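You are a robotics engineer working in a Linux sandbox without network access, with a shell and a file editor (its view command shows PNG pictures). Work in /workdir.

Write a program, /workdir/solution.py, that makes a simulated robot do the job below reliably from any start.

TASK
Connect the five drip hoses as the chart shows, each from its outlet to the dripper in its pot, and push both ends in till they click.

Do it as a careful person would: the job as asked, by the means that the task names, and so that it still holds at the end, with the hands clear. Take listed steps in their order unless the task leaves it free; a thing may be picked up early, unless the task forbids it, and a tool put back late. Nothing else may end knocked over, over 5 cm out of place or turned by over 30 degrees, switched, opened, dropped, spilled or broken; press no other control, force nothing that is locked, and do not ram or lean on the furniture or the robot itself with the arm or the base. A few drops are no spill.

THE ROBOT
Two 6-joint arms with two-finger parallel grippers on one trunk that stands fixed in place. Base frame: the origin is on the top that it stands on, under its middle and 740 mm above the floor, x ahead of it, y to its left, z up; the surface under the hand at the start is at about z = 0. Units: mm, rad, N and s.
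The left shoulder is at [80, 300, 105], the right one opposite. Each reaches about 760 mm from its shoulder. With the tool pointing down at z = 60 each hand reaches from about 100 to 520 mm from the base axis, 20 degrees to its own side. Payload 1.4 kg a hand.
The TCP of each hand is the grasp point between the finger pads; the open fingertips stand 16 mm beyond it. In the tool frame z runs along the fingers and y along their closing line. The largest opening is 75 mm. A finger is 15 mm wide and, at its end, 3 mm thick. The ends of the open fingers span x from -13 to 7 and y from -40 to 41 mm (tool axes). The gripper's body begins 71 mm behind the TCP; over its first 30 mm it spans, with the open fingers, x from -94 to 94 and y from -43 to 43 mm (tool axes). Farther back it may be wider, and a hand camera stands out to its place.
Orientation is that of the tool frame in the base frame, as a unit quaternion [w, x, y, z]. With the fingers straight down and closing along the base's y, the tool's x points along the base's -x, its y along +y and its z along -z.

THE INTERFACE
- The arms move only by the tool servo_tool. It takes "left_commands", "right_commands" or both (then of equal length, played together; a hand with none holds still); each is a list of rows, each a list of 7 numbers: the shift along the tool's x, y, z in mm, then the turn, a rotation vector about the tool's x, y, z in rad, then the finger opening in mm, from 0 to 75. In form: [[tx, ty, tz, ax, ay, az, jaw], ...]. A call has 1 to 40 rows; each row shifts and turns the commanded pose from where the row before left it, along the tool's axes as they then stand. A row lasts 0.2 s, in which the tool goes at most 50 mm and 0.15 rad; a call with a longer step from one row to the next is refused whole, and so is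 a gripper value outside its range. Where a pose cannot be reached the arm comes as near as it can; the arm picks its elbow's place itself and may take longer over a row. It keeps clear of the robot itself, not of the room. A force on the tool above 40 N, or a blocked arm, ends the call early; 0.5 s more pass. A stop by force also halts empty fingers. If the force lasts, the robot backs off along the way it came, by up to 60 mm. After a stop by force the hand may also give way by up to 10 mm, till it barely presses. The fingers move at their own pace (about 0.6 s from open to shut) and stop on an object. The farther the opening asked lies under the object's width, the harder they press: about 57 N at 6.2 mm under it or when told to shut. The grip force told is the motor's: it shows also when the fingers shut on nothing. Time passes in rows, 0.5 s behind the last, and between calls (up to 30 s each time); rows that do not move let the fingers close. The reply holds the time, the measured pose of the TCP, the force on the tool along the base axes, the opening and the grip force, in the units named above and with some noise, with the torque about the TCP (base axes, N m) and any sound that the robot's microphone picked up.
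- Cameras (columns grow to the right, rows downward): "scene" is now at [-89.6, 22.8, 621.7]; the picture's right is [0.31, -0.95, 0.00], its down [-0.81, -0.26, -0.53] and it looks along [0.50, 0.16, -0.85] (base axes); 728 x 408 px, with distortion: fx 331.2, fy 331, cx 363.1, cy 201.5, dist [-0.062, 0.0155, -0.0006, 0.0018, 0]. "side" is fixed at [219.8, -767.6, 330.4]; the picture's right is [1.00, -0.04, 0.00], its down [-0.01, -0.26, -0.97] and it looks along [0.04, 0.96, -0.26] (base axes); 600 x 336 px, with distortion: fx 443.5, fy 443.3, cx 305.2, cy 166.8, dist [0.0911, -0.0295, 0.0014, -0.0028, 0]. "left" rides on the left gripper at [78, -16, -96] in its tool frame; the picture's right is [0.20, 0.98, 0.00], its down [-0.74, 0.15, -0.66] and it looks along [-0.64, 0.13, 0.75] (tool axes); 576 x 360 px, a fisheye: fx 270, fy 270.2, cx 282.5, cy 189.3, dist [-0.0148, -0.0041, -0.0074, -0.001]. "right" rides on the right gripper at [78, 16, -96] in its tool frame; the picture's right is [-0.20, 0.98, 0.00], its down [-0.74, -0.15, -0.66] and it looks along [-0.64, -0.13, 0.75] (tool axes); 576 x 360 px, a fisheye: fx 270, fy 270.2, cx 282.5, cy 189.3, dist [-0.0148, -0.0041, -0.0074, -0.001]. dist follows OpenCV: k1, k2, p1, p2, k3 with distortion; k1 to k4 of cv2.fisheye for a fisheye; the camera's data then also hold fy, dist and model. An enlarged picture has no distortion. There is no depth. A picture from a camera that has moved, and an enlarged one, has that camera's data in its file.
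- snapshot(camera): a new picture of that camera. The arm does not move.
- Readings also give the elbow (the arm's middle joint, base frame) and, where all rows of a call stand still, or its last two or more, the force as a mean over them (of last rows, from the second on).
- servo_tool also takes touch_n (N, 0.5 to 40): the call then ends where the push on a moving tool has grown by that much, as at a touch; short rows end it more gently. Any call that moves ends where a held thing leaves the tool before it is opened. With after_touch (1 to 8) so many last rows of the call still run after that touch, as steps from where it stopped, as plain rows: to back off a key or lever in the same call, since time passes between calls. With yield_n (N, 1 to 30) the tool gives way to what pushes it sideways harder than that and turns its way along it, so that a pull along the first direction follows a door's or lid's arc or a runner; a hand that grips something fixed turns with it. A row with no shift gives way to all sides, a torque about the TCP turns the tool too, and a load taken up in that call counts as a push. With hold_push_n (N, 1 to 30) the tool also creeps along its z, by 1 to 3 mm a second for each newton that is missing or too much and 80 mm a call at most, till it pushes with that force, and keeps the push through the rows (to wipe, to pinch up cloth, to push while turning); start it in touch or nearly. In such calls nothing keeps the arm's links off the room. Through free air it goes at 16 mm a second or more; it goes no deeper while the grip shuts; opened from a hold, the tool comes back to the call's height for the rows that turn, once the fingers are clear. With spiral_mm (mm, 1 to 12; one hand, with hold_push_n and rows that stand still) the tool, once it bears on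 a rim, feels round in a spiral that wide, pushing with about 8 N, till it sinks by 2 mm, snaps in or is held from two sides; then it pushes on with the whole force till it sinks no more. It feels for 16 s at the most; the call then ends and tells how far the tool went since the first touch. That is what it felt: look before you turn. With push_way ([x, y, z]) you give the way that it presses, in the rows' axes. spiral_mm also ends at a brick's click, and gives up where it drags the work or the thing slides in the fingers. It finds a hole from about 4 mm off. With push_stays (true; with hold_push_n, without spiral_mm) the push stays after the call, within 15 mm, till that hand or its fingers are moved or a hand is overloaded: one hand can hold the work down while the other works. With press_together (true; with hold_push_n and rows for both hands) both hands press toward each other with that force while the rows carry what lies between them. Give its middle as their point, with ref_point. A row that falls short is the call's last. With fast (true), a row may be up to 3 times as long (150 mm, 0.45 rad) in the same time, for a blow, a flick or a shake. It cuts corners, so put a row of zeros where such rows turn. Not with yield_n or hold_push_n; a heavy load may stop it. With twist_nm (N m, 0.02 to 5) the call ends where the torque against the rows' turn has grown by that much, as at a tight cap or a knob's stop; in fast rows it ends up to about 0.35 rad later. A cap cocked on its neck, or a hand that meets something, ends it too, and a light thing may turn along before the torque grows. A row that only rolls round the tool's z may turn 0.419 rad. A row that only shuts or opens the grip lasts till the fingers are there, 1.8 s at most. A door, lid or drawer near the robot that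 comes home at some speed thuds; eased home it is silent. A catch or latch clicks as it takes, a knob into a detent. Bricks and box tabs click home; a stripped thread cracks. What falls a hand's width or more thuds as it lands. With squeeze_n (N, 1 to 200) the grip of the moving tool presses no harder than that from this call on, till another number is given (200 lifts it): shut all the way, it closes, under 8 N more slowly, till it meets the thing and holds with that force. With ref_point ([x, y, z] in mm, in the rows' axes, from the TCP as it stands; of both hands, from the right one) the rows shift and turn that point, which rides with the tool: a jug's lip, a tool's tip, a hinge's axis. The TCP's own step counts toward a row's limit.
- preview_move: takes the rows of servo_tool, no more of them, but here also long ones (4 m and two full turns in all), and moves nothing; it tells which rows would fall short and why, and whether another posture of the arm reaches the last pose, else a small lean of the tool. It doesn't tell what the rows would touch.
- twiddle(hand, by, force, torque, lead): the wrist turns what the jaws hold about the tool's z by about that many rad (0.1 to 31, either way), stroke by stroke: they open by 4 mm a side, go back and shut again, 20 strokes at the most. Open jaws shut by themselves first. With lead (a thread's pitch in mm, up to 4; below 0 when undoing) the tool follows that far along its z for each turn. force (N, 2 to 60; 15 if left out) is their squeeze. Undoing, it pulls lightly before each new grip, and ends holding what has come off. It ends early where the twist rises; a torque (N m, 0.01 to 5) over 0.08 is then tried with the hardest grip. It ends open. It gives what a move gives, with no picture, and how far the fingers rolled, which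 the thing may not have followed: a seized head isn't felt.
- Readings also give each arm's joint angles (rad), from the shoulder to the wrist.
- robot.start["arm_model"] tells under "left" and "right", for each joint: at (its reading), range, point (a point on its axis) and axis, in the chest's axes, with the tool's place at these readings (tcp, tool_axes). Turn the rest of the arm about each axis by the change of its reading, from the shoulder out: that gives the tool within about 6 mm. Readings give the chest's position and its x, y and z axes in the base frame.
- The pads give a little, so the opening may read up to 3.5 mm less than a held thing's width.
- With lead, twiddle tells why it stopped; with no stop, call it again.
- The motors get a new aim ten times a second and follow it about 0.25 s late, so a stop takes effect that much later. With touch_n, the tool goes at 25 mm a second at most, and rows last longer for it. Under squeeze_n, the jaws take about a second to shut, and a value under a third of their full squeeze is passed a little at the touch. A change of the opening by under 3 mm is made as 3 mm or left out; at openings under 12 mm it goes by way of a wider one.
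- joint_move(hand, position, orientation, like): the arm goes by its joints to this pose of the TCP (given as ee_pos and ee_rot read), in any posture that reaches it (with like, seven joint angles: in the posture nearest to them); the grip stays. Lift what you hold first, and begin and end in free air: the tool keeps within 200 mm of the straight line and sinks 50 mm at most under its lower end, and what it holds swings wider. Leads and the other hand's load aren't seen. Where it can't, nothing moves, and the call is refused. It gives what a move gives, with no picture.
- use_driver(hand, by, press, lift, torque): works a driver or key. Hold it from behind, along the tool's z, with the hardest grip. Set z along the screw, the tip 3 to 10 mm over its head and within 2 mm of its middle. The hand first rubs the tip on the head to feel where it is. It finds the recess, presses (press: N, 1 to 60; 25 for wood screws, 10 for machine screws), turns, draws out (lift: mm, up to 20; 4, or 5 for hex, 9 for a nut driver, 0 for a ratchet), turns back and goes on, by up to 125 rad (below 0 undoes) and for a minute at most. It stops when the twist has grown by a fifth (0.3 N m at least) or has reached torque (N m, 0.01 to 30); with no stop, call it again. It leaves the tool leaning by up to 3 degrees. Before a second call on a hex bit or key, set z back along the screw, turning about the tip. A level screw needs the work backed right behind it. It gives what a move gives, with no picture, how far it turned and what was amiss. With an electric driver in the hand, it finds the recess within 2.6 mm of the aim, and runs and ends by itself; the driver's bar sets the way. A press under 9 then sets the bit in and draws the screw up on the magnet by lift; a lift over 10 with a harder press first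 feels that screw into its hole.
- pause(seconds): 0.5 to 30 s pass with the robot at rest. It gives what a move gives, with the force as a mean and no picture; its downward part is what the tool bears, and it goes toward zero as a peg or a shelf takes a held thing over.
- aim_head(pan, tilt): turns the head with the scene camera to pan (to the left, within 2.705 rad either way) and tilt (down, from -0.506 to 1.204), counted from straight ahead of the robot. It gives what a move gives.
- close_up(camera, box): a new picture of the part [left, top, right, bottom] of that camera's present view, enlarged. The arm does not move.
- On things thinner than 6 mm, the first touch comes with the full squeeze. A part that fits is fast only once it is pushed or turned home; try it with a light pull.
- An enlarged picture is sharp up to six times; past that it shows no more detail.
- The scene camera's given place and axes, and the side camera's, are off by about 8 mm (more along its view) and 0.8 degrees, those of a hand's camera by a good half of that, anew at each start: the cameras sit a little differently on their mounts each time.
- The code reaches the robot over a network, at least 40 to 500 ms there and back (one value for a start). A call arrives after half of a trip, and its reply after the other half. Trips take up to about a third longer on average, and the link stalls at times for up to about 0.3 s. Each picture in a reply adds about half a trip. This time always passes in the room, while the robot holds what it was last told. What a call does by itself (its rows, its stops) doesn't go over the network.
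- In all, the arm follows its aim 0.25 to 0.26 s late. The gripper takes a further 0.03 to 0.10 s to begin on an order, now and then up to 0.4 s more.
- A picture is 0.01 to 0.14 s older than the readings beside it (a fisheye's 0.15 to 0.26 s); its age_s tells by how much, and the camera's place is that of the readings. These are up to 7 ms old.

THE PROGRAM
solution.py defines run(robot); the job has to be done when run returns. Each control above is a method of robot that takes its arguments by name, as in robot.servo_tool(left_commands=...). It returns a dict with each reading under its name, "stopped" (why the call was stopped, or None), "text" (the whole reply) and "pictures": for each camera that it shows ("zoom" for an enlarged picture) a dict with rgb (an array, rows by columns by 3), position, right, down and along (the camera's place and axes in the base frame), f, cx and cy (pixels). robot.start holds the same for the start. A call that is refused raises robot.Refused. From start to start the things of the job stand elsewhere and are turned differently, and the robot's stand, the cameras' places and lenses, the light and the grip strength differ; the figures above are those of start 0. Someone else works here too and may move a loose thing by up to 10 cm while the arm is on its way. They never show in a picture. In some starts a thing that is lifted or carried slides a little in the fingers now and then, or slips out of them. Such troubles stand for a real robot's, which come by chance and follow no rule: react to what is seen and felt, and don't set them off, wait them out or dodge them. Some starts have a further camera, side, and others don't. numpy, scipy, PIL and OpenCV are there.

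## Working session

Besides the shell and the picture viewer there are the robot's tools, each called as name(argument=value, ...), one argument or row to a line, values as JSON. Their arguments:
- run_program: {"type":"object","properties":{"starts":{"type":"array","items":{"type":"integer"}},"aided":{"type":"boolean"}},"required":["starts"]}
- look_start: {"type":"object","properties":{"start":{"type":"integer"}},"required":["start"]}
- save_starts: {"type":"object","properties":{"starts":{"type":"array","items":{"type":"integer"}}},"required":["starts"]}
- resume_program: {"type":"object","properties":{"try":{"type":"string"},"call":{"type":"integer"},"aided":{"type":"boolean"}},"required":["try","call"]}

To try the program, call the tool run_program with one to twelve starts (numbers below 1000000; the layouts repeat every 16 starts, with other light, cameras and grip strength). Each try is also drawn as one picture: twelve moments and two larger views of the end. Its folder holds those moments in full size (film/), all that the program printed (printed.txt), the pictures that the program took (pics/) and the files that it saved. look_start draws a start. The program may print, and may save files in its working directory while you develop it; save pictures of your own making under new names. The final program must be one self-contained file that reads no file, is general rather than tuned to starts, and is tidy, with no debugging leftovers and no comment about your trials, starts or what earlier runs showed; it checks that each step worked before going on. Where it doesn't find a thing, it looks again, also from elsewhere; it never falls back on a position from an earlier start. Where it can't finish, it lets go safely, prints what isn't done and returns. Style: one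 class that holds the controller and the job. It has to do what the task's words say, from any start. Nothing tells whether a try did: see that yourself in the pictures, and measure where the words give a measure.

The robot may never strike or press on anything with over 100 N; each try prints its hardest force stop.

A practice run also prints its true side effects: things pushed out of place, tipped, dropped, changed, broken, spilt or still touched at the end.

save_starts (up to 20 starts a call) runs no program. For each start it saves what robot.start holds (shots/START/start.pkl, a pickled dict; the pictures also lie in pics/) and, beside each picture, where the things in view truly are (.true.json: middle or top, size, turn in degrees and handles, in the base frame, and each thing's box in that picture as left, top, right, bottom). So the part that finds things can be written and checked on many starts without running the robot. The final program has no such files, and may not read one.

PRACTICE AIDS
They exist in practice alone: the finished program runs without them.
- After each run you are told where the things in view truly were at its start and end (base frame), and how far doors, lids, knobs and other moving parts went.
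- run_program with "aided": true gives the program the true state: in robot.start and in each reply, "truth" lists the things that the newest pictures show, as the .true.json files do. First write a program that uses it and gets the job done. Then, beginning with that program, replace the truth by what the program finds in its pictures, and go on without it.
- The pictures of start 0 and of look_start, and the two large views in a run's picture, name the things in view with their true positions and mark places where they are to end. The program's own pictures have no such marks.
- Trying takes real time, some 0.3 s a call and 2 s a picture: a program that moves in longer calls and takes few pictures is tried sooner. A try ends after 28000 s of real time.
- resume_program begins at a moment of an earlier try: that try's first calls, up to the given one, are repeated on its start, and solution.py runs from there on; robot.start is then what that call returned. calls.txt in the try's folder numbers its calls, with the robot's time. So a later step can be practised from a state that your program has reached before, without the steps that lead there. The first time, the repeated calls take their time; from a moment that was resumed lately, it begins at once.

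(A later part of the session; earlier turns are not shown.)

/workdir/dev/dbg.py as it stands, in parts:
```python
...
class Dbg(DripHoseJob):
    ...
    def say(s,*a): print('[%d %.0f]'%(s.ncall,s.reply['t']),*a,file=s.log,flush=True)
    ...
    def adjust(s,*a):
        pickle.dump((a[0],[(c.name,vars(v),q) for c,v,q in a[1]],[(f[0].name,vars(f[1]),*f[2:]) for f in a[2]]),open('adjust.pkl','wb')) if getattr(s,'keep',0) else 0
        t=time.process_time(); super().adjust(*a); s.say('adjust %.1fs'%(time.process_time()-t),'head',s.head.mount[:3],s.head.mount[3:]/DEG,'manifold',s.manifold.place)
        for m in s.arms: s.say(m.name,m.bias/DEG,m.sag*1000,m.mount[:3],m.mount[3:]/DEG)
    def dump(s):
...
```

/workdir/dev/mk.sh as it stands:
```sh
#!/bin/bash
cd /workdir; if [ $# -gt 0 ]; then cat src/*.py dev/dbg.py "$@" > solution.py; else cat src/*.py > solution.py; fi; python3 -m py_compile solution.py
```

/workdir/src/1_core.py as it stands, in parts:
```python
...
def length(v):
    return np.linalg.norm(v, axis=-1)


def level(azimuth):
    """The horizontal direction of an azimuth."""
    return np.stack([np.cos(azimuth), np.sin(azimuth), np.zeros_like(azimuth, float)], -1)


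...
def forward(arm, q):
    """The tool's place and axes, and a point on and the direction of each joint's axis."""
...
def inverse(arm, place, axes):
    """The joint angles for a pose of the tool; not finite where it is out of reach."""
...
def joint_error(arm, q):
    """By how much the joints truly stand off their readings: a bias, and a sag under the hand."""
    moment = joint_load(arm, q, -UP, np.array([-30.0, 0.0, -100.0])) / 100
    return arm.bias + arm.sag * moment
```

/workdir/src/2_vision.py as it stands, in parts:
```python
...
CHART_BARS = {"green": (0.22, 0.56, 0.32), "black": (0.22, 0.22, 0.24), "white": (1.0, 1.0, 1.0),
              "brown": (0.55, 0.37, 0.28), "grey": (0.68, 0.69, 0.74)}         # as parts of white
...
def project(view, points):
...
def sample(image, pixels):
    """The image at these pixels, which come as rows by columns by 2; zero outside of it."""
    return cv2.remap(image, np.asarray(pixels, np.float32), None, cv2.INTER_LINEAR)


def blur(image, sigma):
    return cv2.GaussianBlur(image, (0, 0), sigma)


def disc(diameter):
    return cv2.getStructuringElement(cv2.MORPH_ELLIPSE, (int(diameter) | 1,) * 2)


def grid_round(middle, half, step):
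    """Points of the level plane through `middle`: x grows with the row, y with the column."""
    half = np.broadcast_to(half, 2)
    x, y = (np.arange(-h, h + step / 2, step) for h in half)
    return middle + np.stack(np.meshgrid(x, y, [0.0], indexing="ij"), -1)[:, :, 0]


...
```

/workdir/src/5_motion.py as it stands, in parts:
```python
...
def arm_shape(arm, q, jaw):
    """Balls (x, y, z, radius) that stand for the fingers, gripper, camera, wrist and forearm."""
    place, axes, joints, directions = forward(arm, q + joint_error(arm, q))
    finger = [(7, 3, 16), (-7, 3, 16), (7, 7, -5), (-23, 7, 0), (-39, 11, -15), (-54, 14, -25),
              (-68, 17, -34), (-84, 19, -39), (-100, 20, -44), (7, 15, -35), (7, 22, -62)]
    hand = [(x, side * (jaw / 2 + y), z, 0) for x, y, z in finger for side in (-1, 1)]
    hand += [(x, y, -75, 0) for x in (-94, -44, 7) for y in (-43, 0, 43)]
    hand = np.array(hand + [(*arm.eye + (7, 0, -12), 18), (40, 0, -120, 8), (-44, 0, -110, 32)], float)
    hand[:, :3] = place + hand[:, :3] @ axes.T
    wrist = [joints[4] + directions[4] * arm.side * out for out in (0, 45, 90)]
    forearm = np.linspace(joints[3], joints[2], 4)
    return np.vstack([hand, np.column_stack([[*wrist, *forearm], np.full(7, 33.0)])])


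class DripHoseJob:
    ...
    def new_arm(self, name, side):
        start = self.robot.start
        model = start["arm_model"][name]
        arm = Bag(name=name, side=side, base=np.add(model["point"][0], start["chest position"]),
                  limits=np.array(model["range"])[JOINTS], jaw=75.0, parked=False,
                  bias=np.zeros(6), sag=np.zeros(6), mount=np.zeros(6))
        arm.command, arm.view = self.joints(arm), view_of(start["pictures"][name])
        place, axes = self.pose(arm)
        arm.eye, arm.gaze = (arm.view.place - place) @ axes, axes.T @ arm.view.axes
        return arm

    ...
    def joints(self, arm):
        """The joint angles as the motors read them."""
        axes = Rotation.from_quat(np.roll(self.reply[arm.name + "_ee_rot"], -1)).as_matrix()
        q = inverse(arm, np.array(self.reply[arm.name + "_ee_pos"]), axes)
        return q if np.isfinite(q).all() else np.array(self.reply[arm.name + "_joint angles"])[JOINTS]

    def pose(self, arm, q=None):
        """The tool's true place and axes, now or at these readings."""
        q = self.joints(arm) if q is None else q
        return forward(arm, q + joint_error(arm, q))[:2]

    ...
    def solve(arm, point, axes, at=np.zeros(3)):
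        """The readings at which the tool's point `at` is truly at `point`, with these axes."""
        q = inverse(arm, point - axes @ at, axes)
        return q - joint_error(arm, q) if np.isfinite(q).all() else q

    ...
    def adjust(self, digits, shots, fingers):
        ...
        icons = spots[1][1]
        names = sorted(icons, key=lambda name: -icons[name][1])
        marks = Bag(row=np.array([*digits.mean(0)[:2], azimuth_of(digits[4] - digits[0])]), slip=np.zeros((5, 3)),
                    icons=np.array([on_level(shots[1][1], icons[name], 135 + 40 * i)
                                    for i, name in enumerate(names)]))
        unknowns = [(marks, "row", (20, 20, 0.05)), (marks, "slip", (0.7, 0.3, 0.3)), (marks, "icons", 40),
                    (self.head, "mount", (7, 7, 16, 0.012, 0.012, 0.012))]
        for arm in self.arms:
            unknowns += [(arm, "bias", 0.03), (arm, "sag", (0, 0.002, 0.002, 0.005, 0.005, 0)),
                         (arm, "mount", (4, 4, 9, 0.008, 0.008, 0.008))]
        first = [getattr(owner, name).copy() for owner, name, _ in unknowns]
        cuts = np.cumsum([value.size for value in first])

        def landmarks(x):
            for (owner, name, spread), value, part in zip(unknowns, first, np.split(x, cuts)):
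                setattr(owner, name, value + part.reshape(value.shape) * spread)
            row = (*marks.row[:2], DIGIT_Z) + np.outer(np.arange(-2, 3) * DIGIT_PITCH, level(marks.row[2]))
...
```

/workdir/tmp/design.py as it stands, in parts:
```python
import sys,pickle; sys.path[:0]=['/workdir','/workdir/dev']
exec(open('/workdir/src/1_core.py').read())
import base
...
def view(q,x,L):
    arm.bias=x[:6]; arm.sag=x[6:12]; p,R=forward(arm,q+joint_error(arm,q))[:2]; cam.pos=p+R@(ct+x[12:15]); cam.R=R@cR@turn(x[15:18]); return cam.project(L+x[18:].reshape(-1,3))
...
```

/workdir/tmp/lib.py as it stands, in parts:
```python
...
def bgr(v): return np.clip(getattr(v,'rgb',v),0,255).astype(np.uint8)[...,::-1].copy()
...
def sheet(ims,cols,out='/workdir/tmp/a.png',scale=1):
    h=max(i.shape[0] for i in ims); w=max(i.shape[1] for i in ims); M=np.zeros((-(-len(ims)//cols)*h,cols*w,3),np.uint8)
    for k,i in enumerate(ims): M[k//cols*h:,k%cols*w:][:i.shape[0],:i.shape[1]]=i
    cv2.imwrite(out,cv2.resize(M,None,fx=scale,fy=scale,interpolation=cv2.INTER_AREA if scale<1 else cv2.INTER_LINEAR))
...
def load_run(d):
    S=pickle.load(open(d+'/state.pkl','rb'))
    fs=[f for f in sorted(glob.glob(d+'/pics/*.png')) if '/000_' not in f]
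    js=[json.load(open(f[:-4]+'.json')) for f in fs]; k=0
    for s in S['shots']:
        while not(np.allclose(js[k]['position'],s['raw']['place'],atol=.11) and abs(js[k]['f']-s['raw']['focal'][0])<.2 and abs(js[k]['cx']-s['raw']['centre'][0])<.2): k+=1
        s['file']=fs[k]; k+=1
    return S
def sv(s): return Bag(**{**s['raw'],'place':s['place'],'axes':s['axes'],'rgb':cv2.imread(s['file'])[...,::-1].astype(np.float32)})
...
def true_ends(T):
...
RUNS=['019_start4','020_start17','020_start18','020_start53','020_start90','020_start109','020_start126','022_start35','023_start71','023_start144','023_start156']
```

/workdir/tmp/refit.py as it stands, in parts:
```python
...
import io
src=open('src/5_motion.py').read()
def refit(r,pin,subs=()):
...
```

```bash
cd /workdir && python3 - <<'EOF'
p='src/1_core.py'; s=open(p).read()
s=s.rstrip()+'''


def truly(arm, q):
    """What `forward` gives, for where the arm truly is at these readings."""
    place, axes, points, directions = forward(arm, q + joint_error(arm, q))
    return place + arm.shift, axes, points + arm.shift, directions


'''
open(p,'w').write(s)
p='src/5_motion.py'; s=open(p).read()
s=s.replace("place, axes, joints, directions = forward(arm, q + joint_error(arm, q))","place, axes, joints, directions = truly(arm, q)")
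s=s.replace('''        q = self.joints(arm) if q is None else q
        return forward(arm, q + joint_error(arm, q))[:2]''','''        return truly(arm, self.joints(arm) if q is None else q)[:2]''')
s=s.replace("q = inverse(arm, point - axes @ at, axes)","q = inverse(arm, point - axes @ at - arm.shift, axes)")
s=s.replace("bias=np.zeros(6), sag","shift=np.zeros(3), bias=np.zeros(6), sag")
s=s.replace('''[(arm, "bias", 0.03), (arm, "sag", (0, 0.002, 0.002, 0.005, 0.005, 0)),''','''[(arm, "shift", (7, 4, 4)), (arm, "bias", np.repeat((0.014, 0.04), 3)),
                         (arm, "sag", (0, 0.002, 0.002, 0.005, 0.005, 0)),''')
open(p,'w').write(s)
p='dev/dbg.py'; s=open(p).read()
s=s.replace("s.say(m.name,m.bias","s.say(m.name,m.shift,m.bias")
open(p,'w').write(s)
EOF
cat > src/3_hoses.py <<'EOF'
# Bounds on how a colour differs from the table's: in log red over blue, log green, log brightness.
TINTS = {"green": ((-0.3, 0.55), (0.2, 9), (-9, 0.2)),
         "black": ((-0.1, 0.45), (-0.2, 0.16), (-9, -0.38)),
         "white": ((0.1, 0.5), (-0.15, 0.15), (0.15, 9)),
         "brown": ((0.45, 9), (-0.3, 0.09), (-9, 0.1)),
         "grey": ((0.09, 0.42), (-0.15, 0.15), (-0.36, 0.17)),
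         "brass": ((0.55, 9), (0.1, 9), (-9, 9))}
# A connector along its pin, from its middle: the hose's start, the body's two ends, the pin's tip.
TAIL, BODY_BACK, BODY_FRONT, PIN_TIP = -19.5, -13.5, 8.5, 19.5
BODY_RADIUS, PIN_RADIUS, HOSE_LENGTH = 6.0, 3.0, 416.0


def tint_maps(view, grid):
    """For each hose colour and for brass, how surely each point of a 1 mm grid has it."""
    rgb = sample(view.rgb, project(view, grid))
    tints = np.log(rgb + 6) @ np.float32([[1, -0.5, 1 / 3], [0, 1, 1 / 3], [-1, -0.5, 1 / 3]])
    seen = cv2.erode((rgb.min(-1) > 0).astype(np.uint8), disc(3)) > 0
    if seen.sum() < 100:
        return {name: np.zeros(seen.shape, np.float32) for name in TINTS}
    table = np.median(tints[seen & (tints[..., 0] <= np.percentile(tints[seen, 0], 40))], 0)
    for _ in range(3):
        bare = np.float32(seen & (abs(tints - table) < (0.07, 0.06, 0.35)).all(-1))
        table = (blur(tints * bare[..., None], 14) + 0.01 * table) / (blur(bare, 14) + 0.01)[..., None]
    tints = blur(tints - table, 0.6)
    maps = {}
    for name, bounds in TINTS.items():
        low, high = np.transpose(bounds)
        inside = (np.minimum(tints - low, high - tints) / (0.08, 0.08, 0.14)).min(-1)
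        maps[name] = np.float32(seen * np.clip(inside + 0.5, 0, 1))
    return maps


def end_stencil():
    """Points along and across a lying connector, and weights for its colour and for brass there."""
    along, across = np.meshgrid(np.arange(-30, 24, 1.5), np.arange(-11, 11.1, 1.375))
    off = abs(across)

    def share(first, last, inner, outer):
        mask = (along > first) & (along < last) & (off >= inner) & (off < outer)
        return mask / mask.sum()

    own = (0.35 * share(BODY_BACK, BODY_FRONT, 0, 3.5) + 0.35 * share(BODY_BACK, BODY_FRONT, 3.5, 6)
           + 0.1 * share(-30, BODY_BACK, 0, 2.5) - 0.5 * share(-22, BODY_FRONT, 7.5, 12)
           - 0.3 * share(BODY_FRONT + 1, 24, 0, 8) - 0.1 * share(-30, TAIL, 4, 8))
    brass = 0.4 * share(BODY_FRONT, PIN_TIP - 2, 0, 3) - 0.4 * share(BODY_FRONT, 24, 5, 9)
    used = (own != 0) | (brass != 0)
    return along[used], across[used], own[used], brass[used]


def find_ends(maps, grid, colour):
    """The lying connectors of that colour, the surest first: middle, the pin's azimuth, score."""
    along, across, *weights = end_stencil()

    def best(poses):
        x, y, azimuth = np.array(list(itertools.product(*poses))).T[..., None]
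        rows = x + along * np.cos(azimuth) - across * np.sin(azimuth)
        columns = y + along * np.sin(azimuth) + across * np.cos(azimuth)
        scores = sum(sample(maps[name], np.dstack([columns, rows])) @ weight
                     for name, weight in zip((colour, "brass"), weights))
        i = scores.argmax()
        return x[i, 0], y[i, 0], azimuth[i, 0], scores[i]

    thick = blur(maps[colour], 3.5) - 0.7 * blur(maps[colour], 9)
    spots = np.argwhere((thick >= cv2.dilate(thick, disc(9))) & (thick > 0.22))
    ends = []
    for x, y in sorted(spots, key=lambda spot: -thick[tuple(spot)])[:40]:
        azimuth, span = 0.0, np.pi
        for reach, count in ((7.5, 7), (2.0, 5), (0.6, 5)):
            steps = np.linspace(-reach, reach, count)
            x, y, azimuth, score = best((x + steps, y + steps, azimuth + np.linspace(-span, span, 25)))
            span = max(span / 12, 0.08)
        ends.append(Bag(middle=grid[0, 0] + (x, y, 0), azimuth=azimuth, score=score, colour=colour))
    kept = []
    for end in sorted(ends, key=lambda end: -end.score):
        if end.score > 0.5 and all(length(end.middle - other.middle) > 14 for other in kept):
            kept.append(end)
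    return kept


EOF
cat > tmp/t.py <<'EOF'
exec(open('/workdir/tmp/lib.py').read())
np.set_printoptions(precision=1)
good=[];bad=[];ims=[]
for r in RUNS:
    S=load_run('runs/'+r); T=[s for s in S['shots'] if s['tag']=='table'][-1]['truth']; E=true_ends(T); t0=time.time(); hit=set()
    for k,s in enumerate([s for s in S['shots'] if s['tag']=='table' and s['zoom']]):
        v=sv(s); g=grid_round(np.array([255,210*(1-2*k),6.]),(215,240),1.0); M=tint_maps(v,g)
        for c in CHART_BARS:
            for e in find_ends(M,g,c):
                m=[i for i,(cc,p,d) in enumerate(E) if cc==c and length(p-e.middle)<22]
                if m: hit.add(m[0]); good.append((c,e.score,np.degrees(np.arccos(min(1,level(e.azimuth)@E[m[0]][2])))))
                else: print(r,'false',c,e.middle,'%.2f'%e.score)
        if r in('020_start17','023_start144') and k==1: ims.append(np.hstack([bgr(255*np.dstack([M[n] for n in nn]))[::-1,::-1] for nn in (('brown','green','black'),('brass','white','grey'))]))
    print(r,'%.1fs'%(time.time()-t0),'missed',[(E[i][0],E[i][1]) for i in range(len(E)) if i not in hit])
for c in CHART_BARS: print(c,*['%.2f'%x for x in sorted(s for cc,s,a in good if cc==c)[:6]],'ang %.1f'%max(a for cc,s,a in good if cc==c))
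sheet(ims,1)
EOF
python3 tmp/t.py
```

```text
019_start4 false black [437.5 -19.8   6. ] 0.63
019_start4 false black [448.2 116.2   6. ] 0.60
019_start4 false black [395.5 -22.9   6. ] 0.59
019_start4 false black [448.8  62.3   6. ] 0.59
019_start4 false black [450.5  24.7   6. ] 0.58
019_start4 false black [451.8  10.6   6. ] 0.58
019_start4 false black [447.7  77.    6. ] 0.57
019_start4 false black [123.8 334.8   6. ] 0.56
019_start4 false black [ 42.5 384.7   6. ] 0.54
019_start4 false black [ 48.8 207.4   6. ] 0.52
019_start4 false black [46.  -8.3  6. ] 0.50
019_start4 false black [45.7 12.4  6. ] 0.50
019_start4 false white [138.3 389.3   6. ] 0.52
019_start4 false white [427.5  39.3   6. ] 0.51
019_start4 false brown [436.3 253.8   6. ] 0.52
019_start4 false grey [ 89.8 442.4   6. ] 0.67
019_start4 false grey [130.1 419.7   6. ] 0.57
019_start4 false green [ 333.5 -179.4    6. ] 0.73
019_start4 false green [ 337.2 -203.8    6. ] 0.55
019_start4 false black [451.3  10.2   6. ] 0.60
019_start4 false black [ 431. -160.    6.] 0.60
019_start4 false black [456.6 -94.7   6. ] 0.59
019_start4 false black [ 458.6 -135.3    6. ] 0.59
019_start4 false black [453.2 -43.    6. ] 0.56
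019_start4 false black [ 131.  -327.9    6. ] 0.55
019_start4 false black [452.2 -27.5   6. ] 0.54
019_start4 false black [437.2 -53.    6. ] 0.52
019_start4 false black [46. 13.  6.] 0.52
019_start4 false black [45.7 -7.4  6. ] 0.50
019_start4 false white [  64.5 -373.8    6. ] 0.68
019_start4 false white [  75.3 -400.5    6. ] 0.59
019_start4 false white [412.5 -60.7   6. ] 0.52
019_start4 false white [ 414. -110.    6.] 0.51
019_start4 5.5s missed []
020_start17 false black [430.7 -23.8   6. ] 0.70
020_start17 false black [451.  109.9   6. ] 0.61
020_start17 false black [384.9 -23.8   6. ] 0.61
020_start17 false black [448.5  19.    6. ] 0.59
020_start17 false black [129.7 372.7   6. ] 0.58
020_start17 false black [447.8  57.3   6. ] 0.56
020_start17 false black [450.5  72.    6. ] 0.55
020_start17 false black [446.  210.5   6. ] 0.51
020_start17 false black [166.5 425.8   6. ] 0.50
020_start17 false black [115.2 338.1   6. ] 0.50
020_start17 false brown [462.1 214.2   6. ] 0.52
020_start17 false grey [107.2 441.8   6. ] 0.60
020_start17 false black [ 441.2 -139.9    6. ] 0.64
020_start17 false black [ 412.6 -166.3    6. ] 0.63
020_start17 false black [446.    5.2   6. ] 0.60
020_start17 false black [ 443.4 -102.     6. ] 0.57
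020_start17 false black [ 129.3 -368.3    6. ] 0.56
020_start17 false black [ 465.2 -133.7    6. ] 0.56
020_start17 false black [ 114.2 -334.2    6. ] 0.53
020_start17 false black [ 464.2 -248.4    6. ] 0.50
020_start17 false white [  45.3 -384.4    6. ] 0.63
020_start17 false brown [ 342.7 -217.8    6. ] 0.60
020_start17 false brown [ 346.3 -242.9    6. ] 0.59
020_start17 false grey [443.7 -31.7   6. ] 0.53
020_start17 false grey [  57.5 -442.8    6. ] 0.51
020_start17 5.3s missed []
020_start18 false black [439.6 263.6   6. ] 0.66
020_start18 false black [339.3 221.    6. ] 0.63
020_start18 false black [ 50.3 444.4   6. ] 0.62
020_start18 false black [351.6  24.7   6. ] 0.60
020_start18 false black [345.3 130.    6. ] 0.60
020_start18 false black [346.  115.9   6. ] 0.59
020_start18 false black [349.8  10.3   6. ] 0.59
020_start18 false black [340.5 168.3   6. ] 0.59
020_start18 false black [342.3 183.    6. ] 0.58
020_start18 false black [465.  273.5   6. ] 0.58
020_start18 false black [351.5 -24.7   6. ] 0.55
020_start18 false black [113.8 332.2   6. ] 0.55
020_start18 false black [347.2  57.9   6. ] 0.53
020_start18 false white [ 46.3 377.3   6. ] 0.53
020_start18 false white [319.5 142.3   6. ] 0.51
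020_start18 false brown [460.8  -3.7   6. ] 0.68
020_start18 false brown [398.5 -24.3   6. ] 0.64
020_start18 false brown [352.7 333.5   6. ] 0.54
020_start18 false grey [458.9 276.2   6. ] 0.65
020_start18 false grey [ 78.1 439.7   6. ] 0.63
020_start18 false grey [432.7 373.6   6. ] 0.62
020_start18 false grey [379.3 218.6   6. ] 0.61
020_start18 false grey [392.  191.3   6. ] 0.58
020_start18 false grey [383.1 -22.9   6. ] 0.56
020_start18 false grey [462.1 209.3   6. ] 0.54
020_start18 false grey [114. 420.   6.] 0.52
020_start18 false grey [336.4 345.9   6. ] 0.51
020_start18 false black [354. -28.   6.] 0.66
020_start18 false black [352.    9.9   6. ] 0.61
020_start18 false black [325.3 -58.3   6. ] 0.58
020_start18 false black [ 136.3 -328.8    6. ] 0.55
020_start18 false black [423.5 -39.3   6. ] 0.55
020_start18 false black [461.1 -51.5   6. ] 0.53
020_start18 false white [  70.8 -375.2    6. ] 0.63
020_start18 false white [  84.8 -409.1    6. ] 0.52
020_start18 false brown [458.2 -94.    6. ] 0.67
020_start18 false brown [460.5  -3.7   6. ] 0.65
020_start18 false grey [371.8 -56.3   6. ] 0.58
020_start18 false grey [ 457.  -215.2    6. ] 0.56
020_start18 false grey [383.5 -20.7   6. ] 0.50
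020_start18 6.3s missed []
020_start53 false black [ 79.8 443.4   6. ] 0.70
020_start53 false black [464.3  83.3   6. ] 0.67
020_start53 false black [464.3  -8.5   6. ] 0.64
020_start53 false black [464.3  43.4   6. ] 0.62
020_start53 false black [ 94.9 444.1   6. ] 0.56
020_start53 false black [440.5 204.1   6. ] 0.54
020_start53 false black [134.  331.6   6. ] 0.54
020_start53 false brown [450.3 213.9   6. ] 0.51
020_start53 false grey [111.4 437.3   6. ] 0.53
020_start53 false black [ 464.  -167.1    6. ] 0.66
020_start53 false black [461.6  -7.7   6. ] 0.62
020_start53 false black [461.6 -23.4   6. ] 0.60
020_start53 false black [463.8 -74.4   6. ] 0.60
020_start53 false black [  72.5 -443.     6. ] 0.59
020_start53 false black [ 438.2 -188.5    6. ] 0.58
020_start53 false black [ 136.2 -332.9    6. ] 0.55
020_start53 false black [456.8  25.7   6. ] 0.54
020_start53 false black [409.5  22.9   6. ] 0.54
020_start53 false black [47.2 14.3  6. ] 0.53
020_start53 false white [  68.5 -377.9    6. ] 0.69
020_start53 false white [  80.2 -407.2    6. ] 0.55
020_start53 false grey [ 261.3 -196.5    6. ] 0.52
020_start53 4.9s missed []
020_start90 false green [453.4 382.5   6. ] 0.62
020_start90 false green [438.4 368.2   6. ] 0.51
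020_start90 false black [466. 199.   6.] 0.68
020_start90 false black [437.7 190.    6. ] 0.66
020_start90 false black [344.  170.3   6. ] 0.64
020_start90 false black [347.9  62.4   6. ] 0.63
020_start90 false black [346.9  79.3   6. ] 0.62
020_start90 false black [344.3 114.8   6. ] 0.62
020_start90 false black [343.5 130.7   6. ] 0.62
020_start90 false black [355.8 -24.2   6. ] 0.61
020_start90 false black [118.8 331.8   6. ] 0.57
020_start90 false black [351.8   9.3   6. ] 0.56
020_start90 false white [132.5 394.2   6. ] 0.55
020_start90 false white [325.5  92.    6. ] 0.52
020_start90 false brown [307.5 302.5   6. ] 0.50
020_start90 false grey [383.8 340.7   6. ] 0.69
020_start90 false grey [458.3 202.    6. ] 0.65
020_start90 false grey [383.8 135.7   6. ] 0.59
020_start90 false grey [55.7  6.8  6. ] 0.57
020_start90 false grey [375.2 375.8   6. ] 0.57
020_start90 false grey [116.9 430.6   6. ] 0.52
020_start90 false grey [460.5 133.8   6. ] 0.51
020_start90 false grey [386.  166.2   6. ] 0.50
020_start90 false grey [ 84.1 444.4   6. ] 0.50
020_start90 false black [361.7 -79.6   6. ] 0.65
020_start90 false black [355.8 -41.4   6. ] 0.62
020_start90 false black [358.7 -26.2   6. ] 0.59
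020_start90 false black [352.2   9.3   6. ] 0.59
020_start90 false black [ 337.2 -105.5    6. ] 0.57
020_start90 false black [ 452. -260.    6.] 0.56
020_start90 false black [ 445.8 -206.3    6. ] 0.55
020_start90 false black [ 142.7 -333.2    6. ] 0.55
020_start90 false black [333.8  -2.2   6. ] 0.53
020_start90 false black [451.8 -90.8   6. ] 0.50
020_start90 false black [  80. -442.    6.] 0.50
020_start90 false white [  74.5 -374.5    6. ] 0.63
020_start90 false white [  86.7 -409.7    6. ] 0.59
020_start90 false brown [ 462.5 -137.5    6. ] 0.51
020_start90 false grey [55.7  6.5  6. ] 0.59
020_start90 false grey [392.2 -90.8   6. ] 0.57
020_start90 false grey [ 442.5 -226.5    6. ] 0.55
020_start90 false grey [ 451.5 -248.3    6. ] 0.52
020_start90 false grey [462.   11.8   6. ] 0.51
020_start90 5.5s missed []
020_start109 false black [ 55.6 443.5   6. ] 0.69
020_start109 false black [393.9 -22.2   6. ] 0.64
020_start109 false black [397.6 113.5   6. ] 0.61
020_start109 false black [404.7   7.    6. ] 0.60
020_start109 false black [395.9  74.7   6. ] 0.60
020_start109 false black [397.5  58.6   6. ] 0.59
020_start109 false black [124.8 331.2   6. ] 0.56
020_start109 false black [ 42.5 381.5   6. ] 0.54
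020_start109 false black [45.7  9.5  6. ] 0.54
020_start109 false black [346.5 -21.1   6. ] 0.53
020_start109 false white [136.7 384.4   6. ] 0.55
020_start109 false white [ 70.3 428.    6. ] 0.50
020_start109 false brown [400.6 224.4   6. ] 0.50
020_start109 false grey [ 83.9 437.3   6. ] 0.66
020_start109 false grey [444.8  75.9   6. ] 0.57
020_start109 false grey [ 57.7 -12.1   6. ] 0.56
020_start109 false grey [441.2 105.9   6. ] 0.54
020_start109 false grey [380.3 241.7   6. ] 0.53
020_start109 false grey [58.   3.7  6. ] 0.52
020_start109 false black [ 412.4 -137.7    6. ] 0.63
020_start109 false black [ 305.7 -185.7    6. ] 0.60
020_start109 false black [403.  -30.2   6. ] 0.60
020_start109 false black [400.5   6.    6. ] 0.59
020_start109 false black [407.7 -46.    6. ] 0.58
020_start109 false black [406.8 -98.7   6. ] 0.58
020_start109 false black [406.4 -82.9   6. ] 0.57
020_start109 false black [ 387.2 -161.3    6. ] 0.57
020_start109 false black [ 139.5 -332.2    6. ] 0.56
020_start109 false black [45.5  5.6  6. ] 0.52
020_start109 false white [  71.7 -377.3    6. ] 0.70
020_start109 false brown [ 464.3 -124.8    6. ] 0.65
020_start109 false brown [ 464.  -140.3    6. ] 0.60
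020_start109 false grey [ 451.1 -146.5    6. ] 0.60
020_start109 false grey [ 462.5 -158.     6. ] 0.56
020_start109 false grey [ 459.6 -323.3    6. ] 0.56
020_start109 false grey [58.  -8.9  6. ] 0.53
020_start109 false grey [56.8 12.4  6. ] 0.51
020_start109 false grey [ 460.3 -109.     6. ] 0.51
020_start109 5.6s missed []
020_start126 false black [451.5 152.1   6. ] 0.62
020_start126 false black [450.   63.5   6. ] 0.58
020_start126 false black [449.5  48.    6. ] 0.58
020_start126 false black [409.  266.7   6. ] 0.56
020_start126 false black [449.6  99.6   6. ] 0.56
020_start126 false black [121.5 333.8   6. ] 0.55
020_start126 false black [449.6 114.4   6. ] 0.54
020_start126 false black [390.7 -21.8   6. ] 0.54
020_start126 false black [427.5 -15.8   6. ] 0.51
020_start126 false black [ 48.5 205.7   6. ] 0.51
020_start126 false black [434.5  20.5   6. ] 0.50
020_start126 false white [136.7 393.7   6. ] 0.69
020_start126 false white [408.8 -22.    6. ] 0.52
020_start126 false brown [424.  265.7   6. ] 0.54
020_start126 false grey [463.8 131.3   6. ] 0.52
020_start126 false grey [ 93. 445.   6.] 0.51
020_start126 false grey [48.6 -8.7  6. ] 0.50
020_start126 false black [429.  23.   6.] 0.64
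020_start126 false black [  60.4 -444.6    6. ] 0.62
020_start126 false black [ 423.1 -121.8    6. ] 0.62
020_start126 false black [  45.6 -384.5    6. ] 0.60
020_start126 false black [452.7 -96.1   6. ] 0.58
020_start126 false black [450.8 -56.    6. ] 0.58
020_start126 false black [453.8  16.    6. ] 0.57
020_start126 false black [ 125.1 -329.8    6. ] 0.55
020_start126 false black [390.2  22.1   6. ] 0.51
020_start126 false black [451.3  -4.8   6. ] 0.51
020_start126 false white [  57.5 -377.2    6. ] 0.70
020_start126 false white [426.1  26.    6. ] 0.53
020_start126 false white [408.8 -22.    6. ] 0.52
020_start126 false brown [454.   24.3   6. ] 0.54
020_start126 false grey [49.6  2.2  6. ] 0.51
020_start126 4.6s missed []
022_start35 false black [450.3 -12.5   6. ] 0.63
022_start35 false black [432. -23.   6.] 0.62
022_start35 false black [447.5  41.8   6. ] 0.60
022_start35 false black [451.3   4.7   6. ] 0.59
022_start35 false black [152.4 351.5   6. ] 0.57
022_start35 false black [45.7 14.8  6. ] 0.55
022_start35 false black [ 45.5 442.5   6. ] 0.54
022_start35 false black [45.7 -7.1  6. ] 0.53
022_start35 false black [ 46.2 353.6   6. ] 0.51
022_start35 false black [435.5 180.5   6. ] 0.51
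022_start35 false white [ 90.  333.7   6. ] 0.52
022_start35 false white [430.2 -26.8   6. ] 0.50
022_start35 false brown [456.7 -23.5   6. ] 0.53
022_start35 false brown [450.  186.2   6. ] 0.52
022_start35 false grey [57.4 -2.6  6. ] 0.57
022_start35 false black [ 460.3 -204.5    6. ] 0.66
022_start35 false black [ 460.3 -167.     6. ] 0.64
022_start35 false black [ 156.9 -349.6    6. ] 0.60
022_start35 false black [ 459.6 -113.4    6. ] 0.59
022_start35 false black [429.2  23.2   6. ] 0.59
022_start35 false black [46.3 15.1  6. ] 0.59
022_start35 false black [452.2  -9.7   6. ] 0.59
022_start35 false black [ 458.3 -150.5    6. ] 0.58
022_start35 false black [450.2   6.    6. ] 0.57
022_start35 false black [ 442.  -228.2    6. ] 0.57
022_start35 false black [453.5 -45.7   6. ] 0.56
022_start35 false black [455.5 -62.    6. ] 0.53
022_start35 false black [  65.2 -443.3    6. ] 0.51
022_start35 false black [  45.8 -401.5    6. ] 0.51
022_start35 false grey [57.3 11.5  6. ] 0.58
022_start35 4.8s missed []
023_start71 false black [159.7 353.1   6. ] 0.60
023_start71 false black [448.1  31.5   6. ] 0.58
023_start71 false black [444.8  -5.    6. ] 0.57
023_start71 false black [447.9 157.    6. ] 0.56
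023_start71 false black [189.3 177.2   6. ] 0.51
023_start71 false black [ 90.8 442.5   6. ] 0.51
023_start71 false black [ 46.8 387.4   6. ] 0.50
023_start71 false white [105.7 438.7   6. ] 0.51
023_start71 false brown [464.1 183.1   6. ] 0.54
023_start71 false brown [463.1 160.9   6. ] 0.54
023_start71 false grey [ 48. 369.   6.] 0.50
023_start71 false black [ 397.  -239.1    6. ] 0.59
023_start71 false black [ 430.8 -163.2    6. ] 0.59
023_start71 false black [ 426.  -216.2    6. ] 0.59
023_start71 false black [ 432. -179.    6.] 0.59
023_start71 false black [446.   -7.2   6. ] 0.58
023_start71 false black [ 434.8 -110.2    6. ] 0.58
023_start71 false black [439.3 -73.2   6. ] 0.58
023_start71 false black [439.8 -58.    6. ] 0.58
023_start71 false black [438.9  22.8   6. ] 0.57
023_start71 false black [ 142.3 -352.7    6. ] 0.57
023_start71 false black [ 436.7 -126.4    6. ] 0.56
023_start71 false black [ 464.  -202.1    6. ] 0.54
023_start71 false black [ 461.7 -358.7    6. ] 0.53
023_start71 false black [  45.7 -355.3    6. ] 0.51
023_start71 false white [ 390.8 -137.2    6. ] 0.51
023_start71 4.9s missed []
023_start144 false black [ 49.7 443.4   6. ] 0.63
023_start144 false black [402.8 201.8   6. ] 0.62
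023_start144 false black [397.   98.9   6. ] 0.60
023_start144 false black [399.5 150.4   6. ] 0.60
023_start144 false black [395.2  61.3   6. ] 0.59
023_start144 false black [395.3  47.2   6. ] 0.59
023_start144 false black [401.1 165.5   6. ] 0.59
023_start144 false black [390.9  -8.3   6. ] 0.59
023_start144 false black [398.5 113.3   6. ] 0.58
023_start144 false black [391.2   9.3   6. ] 0.58
023_start144 false black [148.  348.3   6. ] 0.57
023_start144 false black [375.5 307.8   6. ] 0.57
023_start144 false black [367.4 -26.3   6. ] 0.52
023_start144 false black [ 45.  352.7   6. ] 0.51
023_start144 false black [270.  265.2   6. ] 0.51
023_start144 false white [ 85.4 332.2   6. ] 0.53
023_start144 false white [365.8 -23.5   6. ] 0.51
023_start144 false brown [381.3 324.4   6. ] 0.52
023_start144 false brown [392.7 -27.1   6. ] 0.50
023_start144 false grey [435.9 168.8   6. ] 0.57
023_start144 false grey [462.5 361.4   6. ] 0.52
023_start144 false grey [ 45.3 -10.    6. ] 0.52
023_start144 false grey [45.7  5.2  6. ] 0.51
023_start144 false grey [426.  394.2   6. ] 0.50
023_start144 false black [ 453.5 -240.5    6. ] 0.70
023_start144 false black [  48.  -443.8    6. ] 0.65
023_start144 false black [392.  -44.8   6. ] 0.63
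023_start144 false black [390.8  10.4   6. ] 0.62
023_start144 false black [ 140.3 -347.4    6. ] 0.59
023_start144 false black [370.8  21.1   6. ] 0.58
023_start144 false black [391.4  -7.1   6. ] 0.58
023_start144 false black [360.  -71.7   6. ] 0.56
023_start144 false black [  47.9 -206.6    6. ] 0.51
023_start144 false white [370.1  25.4   6. ] 0.54
023_start144 false white [ 123.3 -368.9    6. ] 0.52
023_start144 false grey [ 463.8 -223.     6. ] 0.61
023_start144 false grey [425.2 -68.8   6. ] 0.59
023_start144 false grey [428.7 -38.    6. ] 0.59
023_start144 false grey [ 430.3 -229.5    6. ] 0.59
023_start144 false grey [ 425.3 -189.6    6. ] 0.53
023_start144 false grey [45.7  5.   6. ] 0.51
023_start144 6.1s missed []
023_start156 false black [406. 205.   6.] 0.63
023_start156 false black [405.2 164.8   6. ] 0.61
023_start156 false black [408.    4.9   6. ] 0.61
023_start156 false black [385.4 -20.    6. ] 0.60
023_start156 false black [405.5 112.    6. ] 0.58
023_start156 false black [404.8  96.6   6. ] 0.58
023_start156 false black [404.2 149.7   6. ] 0.58
023_start156 false black [155.5 352.1   6. ] 0.56
023_start156 false black [452.1 335.6   6. ] 0.55
023_start156 false black [364.3 305.8   6. ] 0.55
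023_start156 false black [45.4 10.4  6. ] 0.54
023_start156 false black [404.8  41.3   6. ] 0.52
023_start156 false white [366.8  24.    6. ] 0.51
023_start156 false brown [409.7 -24.2   6. ] 0.53
023_start156 false brown [376.5 313.6   6. ] 0.52
023_start156 false grey [455.7 346.7   6. ] 0.75
023_start156 false grey [458.5 331.5   6. ] 0.65
023_start156 false grey [445.1 -26.5   6. ] 0.57
023_start156 false grey [449.3 201.7   6. ] 0.57
023_start156 false grey [56.7  8.8  6. ] 0.55
023_start156 false grey [ 56.7 -10.2   6. ] 0.55
023_start156 false grey [460.8 -20.    6. ] 0.53
023_start156 false black [  50.3 -442.8    6. ] 0.64
023_start156 false black [410.3 -47.2   6. ] 0.62
023_start156 false black [405.5   8.3   6. ] 0.60
023_start156 false black [381.2 -74.8   6. ] 0.60
023_start156 false black [ 155.8 -354.9    6. ] 0.58
023_start156 false black [407.5  -9.    6. ] 0.58
023_start156 false black [46.3 10.1  6. ] 0.56
023_start156 false black [  46.8 -355.2    6. ] 0.55
023_start156 false black [384.7  19.2   6. ] 0.52
023_start156 false white [  49.3 -371.2    6. ] 0.59
023_start156 false white [ 137.3 -375.7    6. ] 0.53
023_start156 false white [366.5 -25.7   6. ] 0.52
023_start156 false white [366.3  24.    6. ] 0.50
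023_start156 false brown [463.5 -31.3   6. ] 0.51
023_start156 false grey [438.  -32.8   6. ] 0.56
023_start156 false grey [435.7 -62.8   6. ] 0.55
023_start156 false grey [56.7  8.6  6. ] 0.55
023_start156 false grey [57.3 -7.2  6. ] 0.54
023_start156 6.4s missed [('grey', array([140., 377.,   6.]))]
green 0.98 1.00 1.02 1.04 1.05 1.06 ang 14.2
black 0.52 0.81 0.87 0.88 0.89 0.89 ang 164.1
white 0.57 0.65 0.83 0.90 0.90 0.92 ang 10.4
brown 1.00 1.00 1.01 1.01 1.01 1.02 ang 10.2
grey 0.87 0.87 0.91 0.94 0.96 0.97 ang 14.9
```

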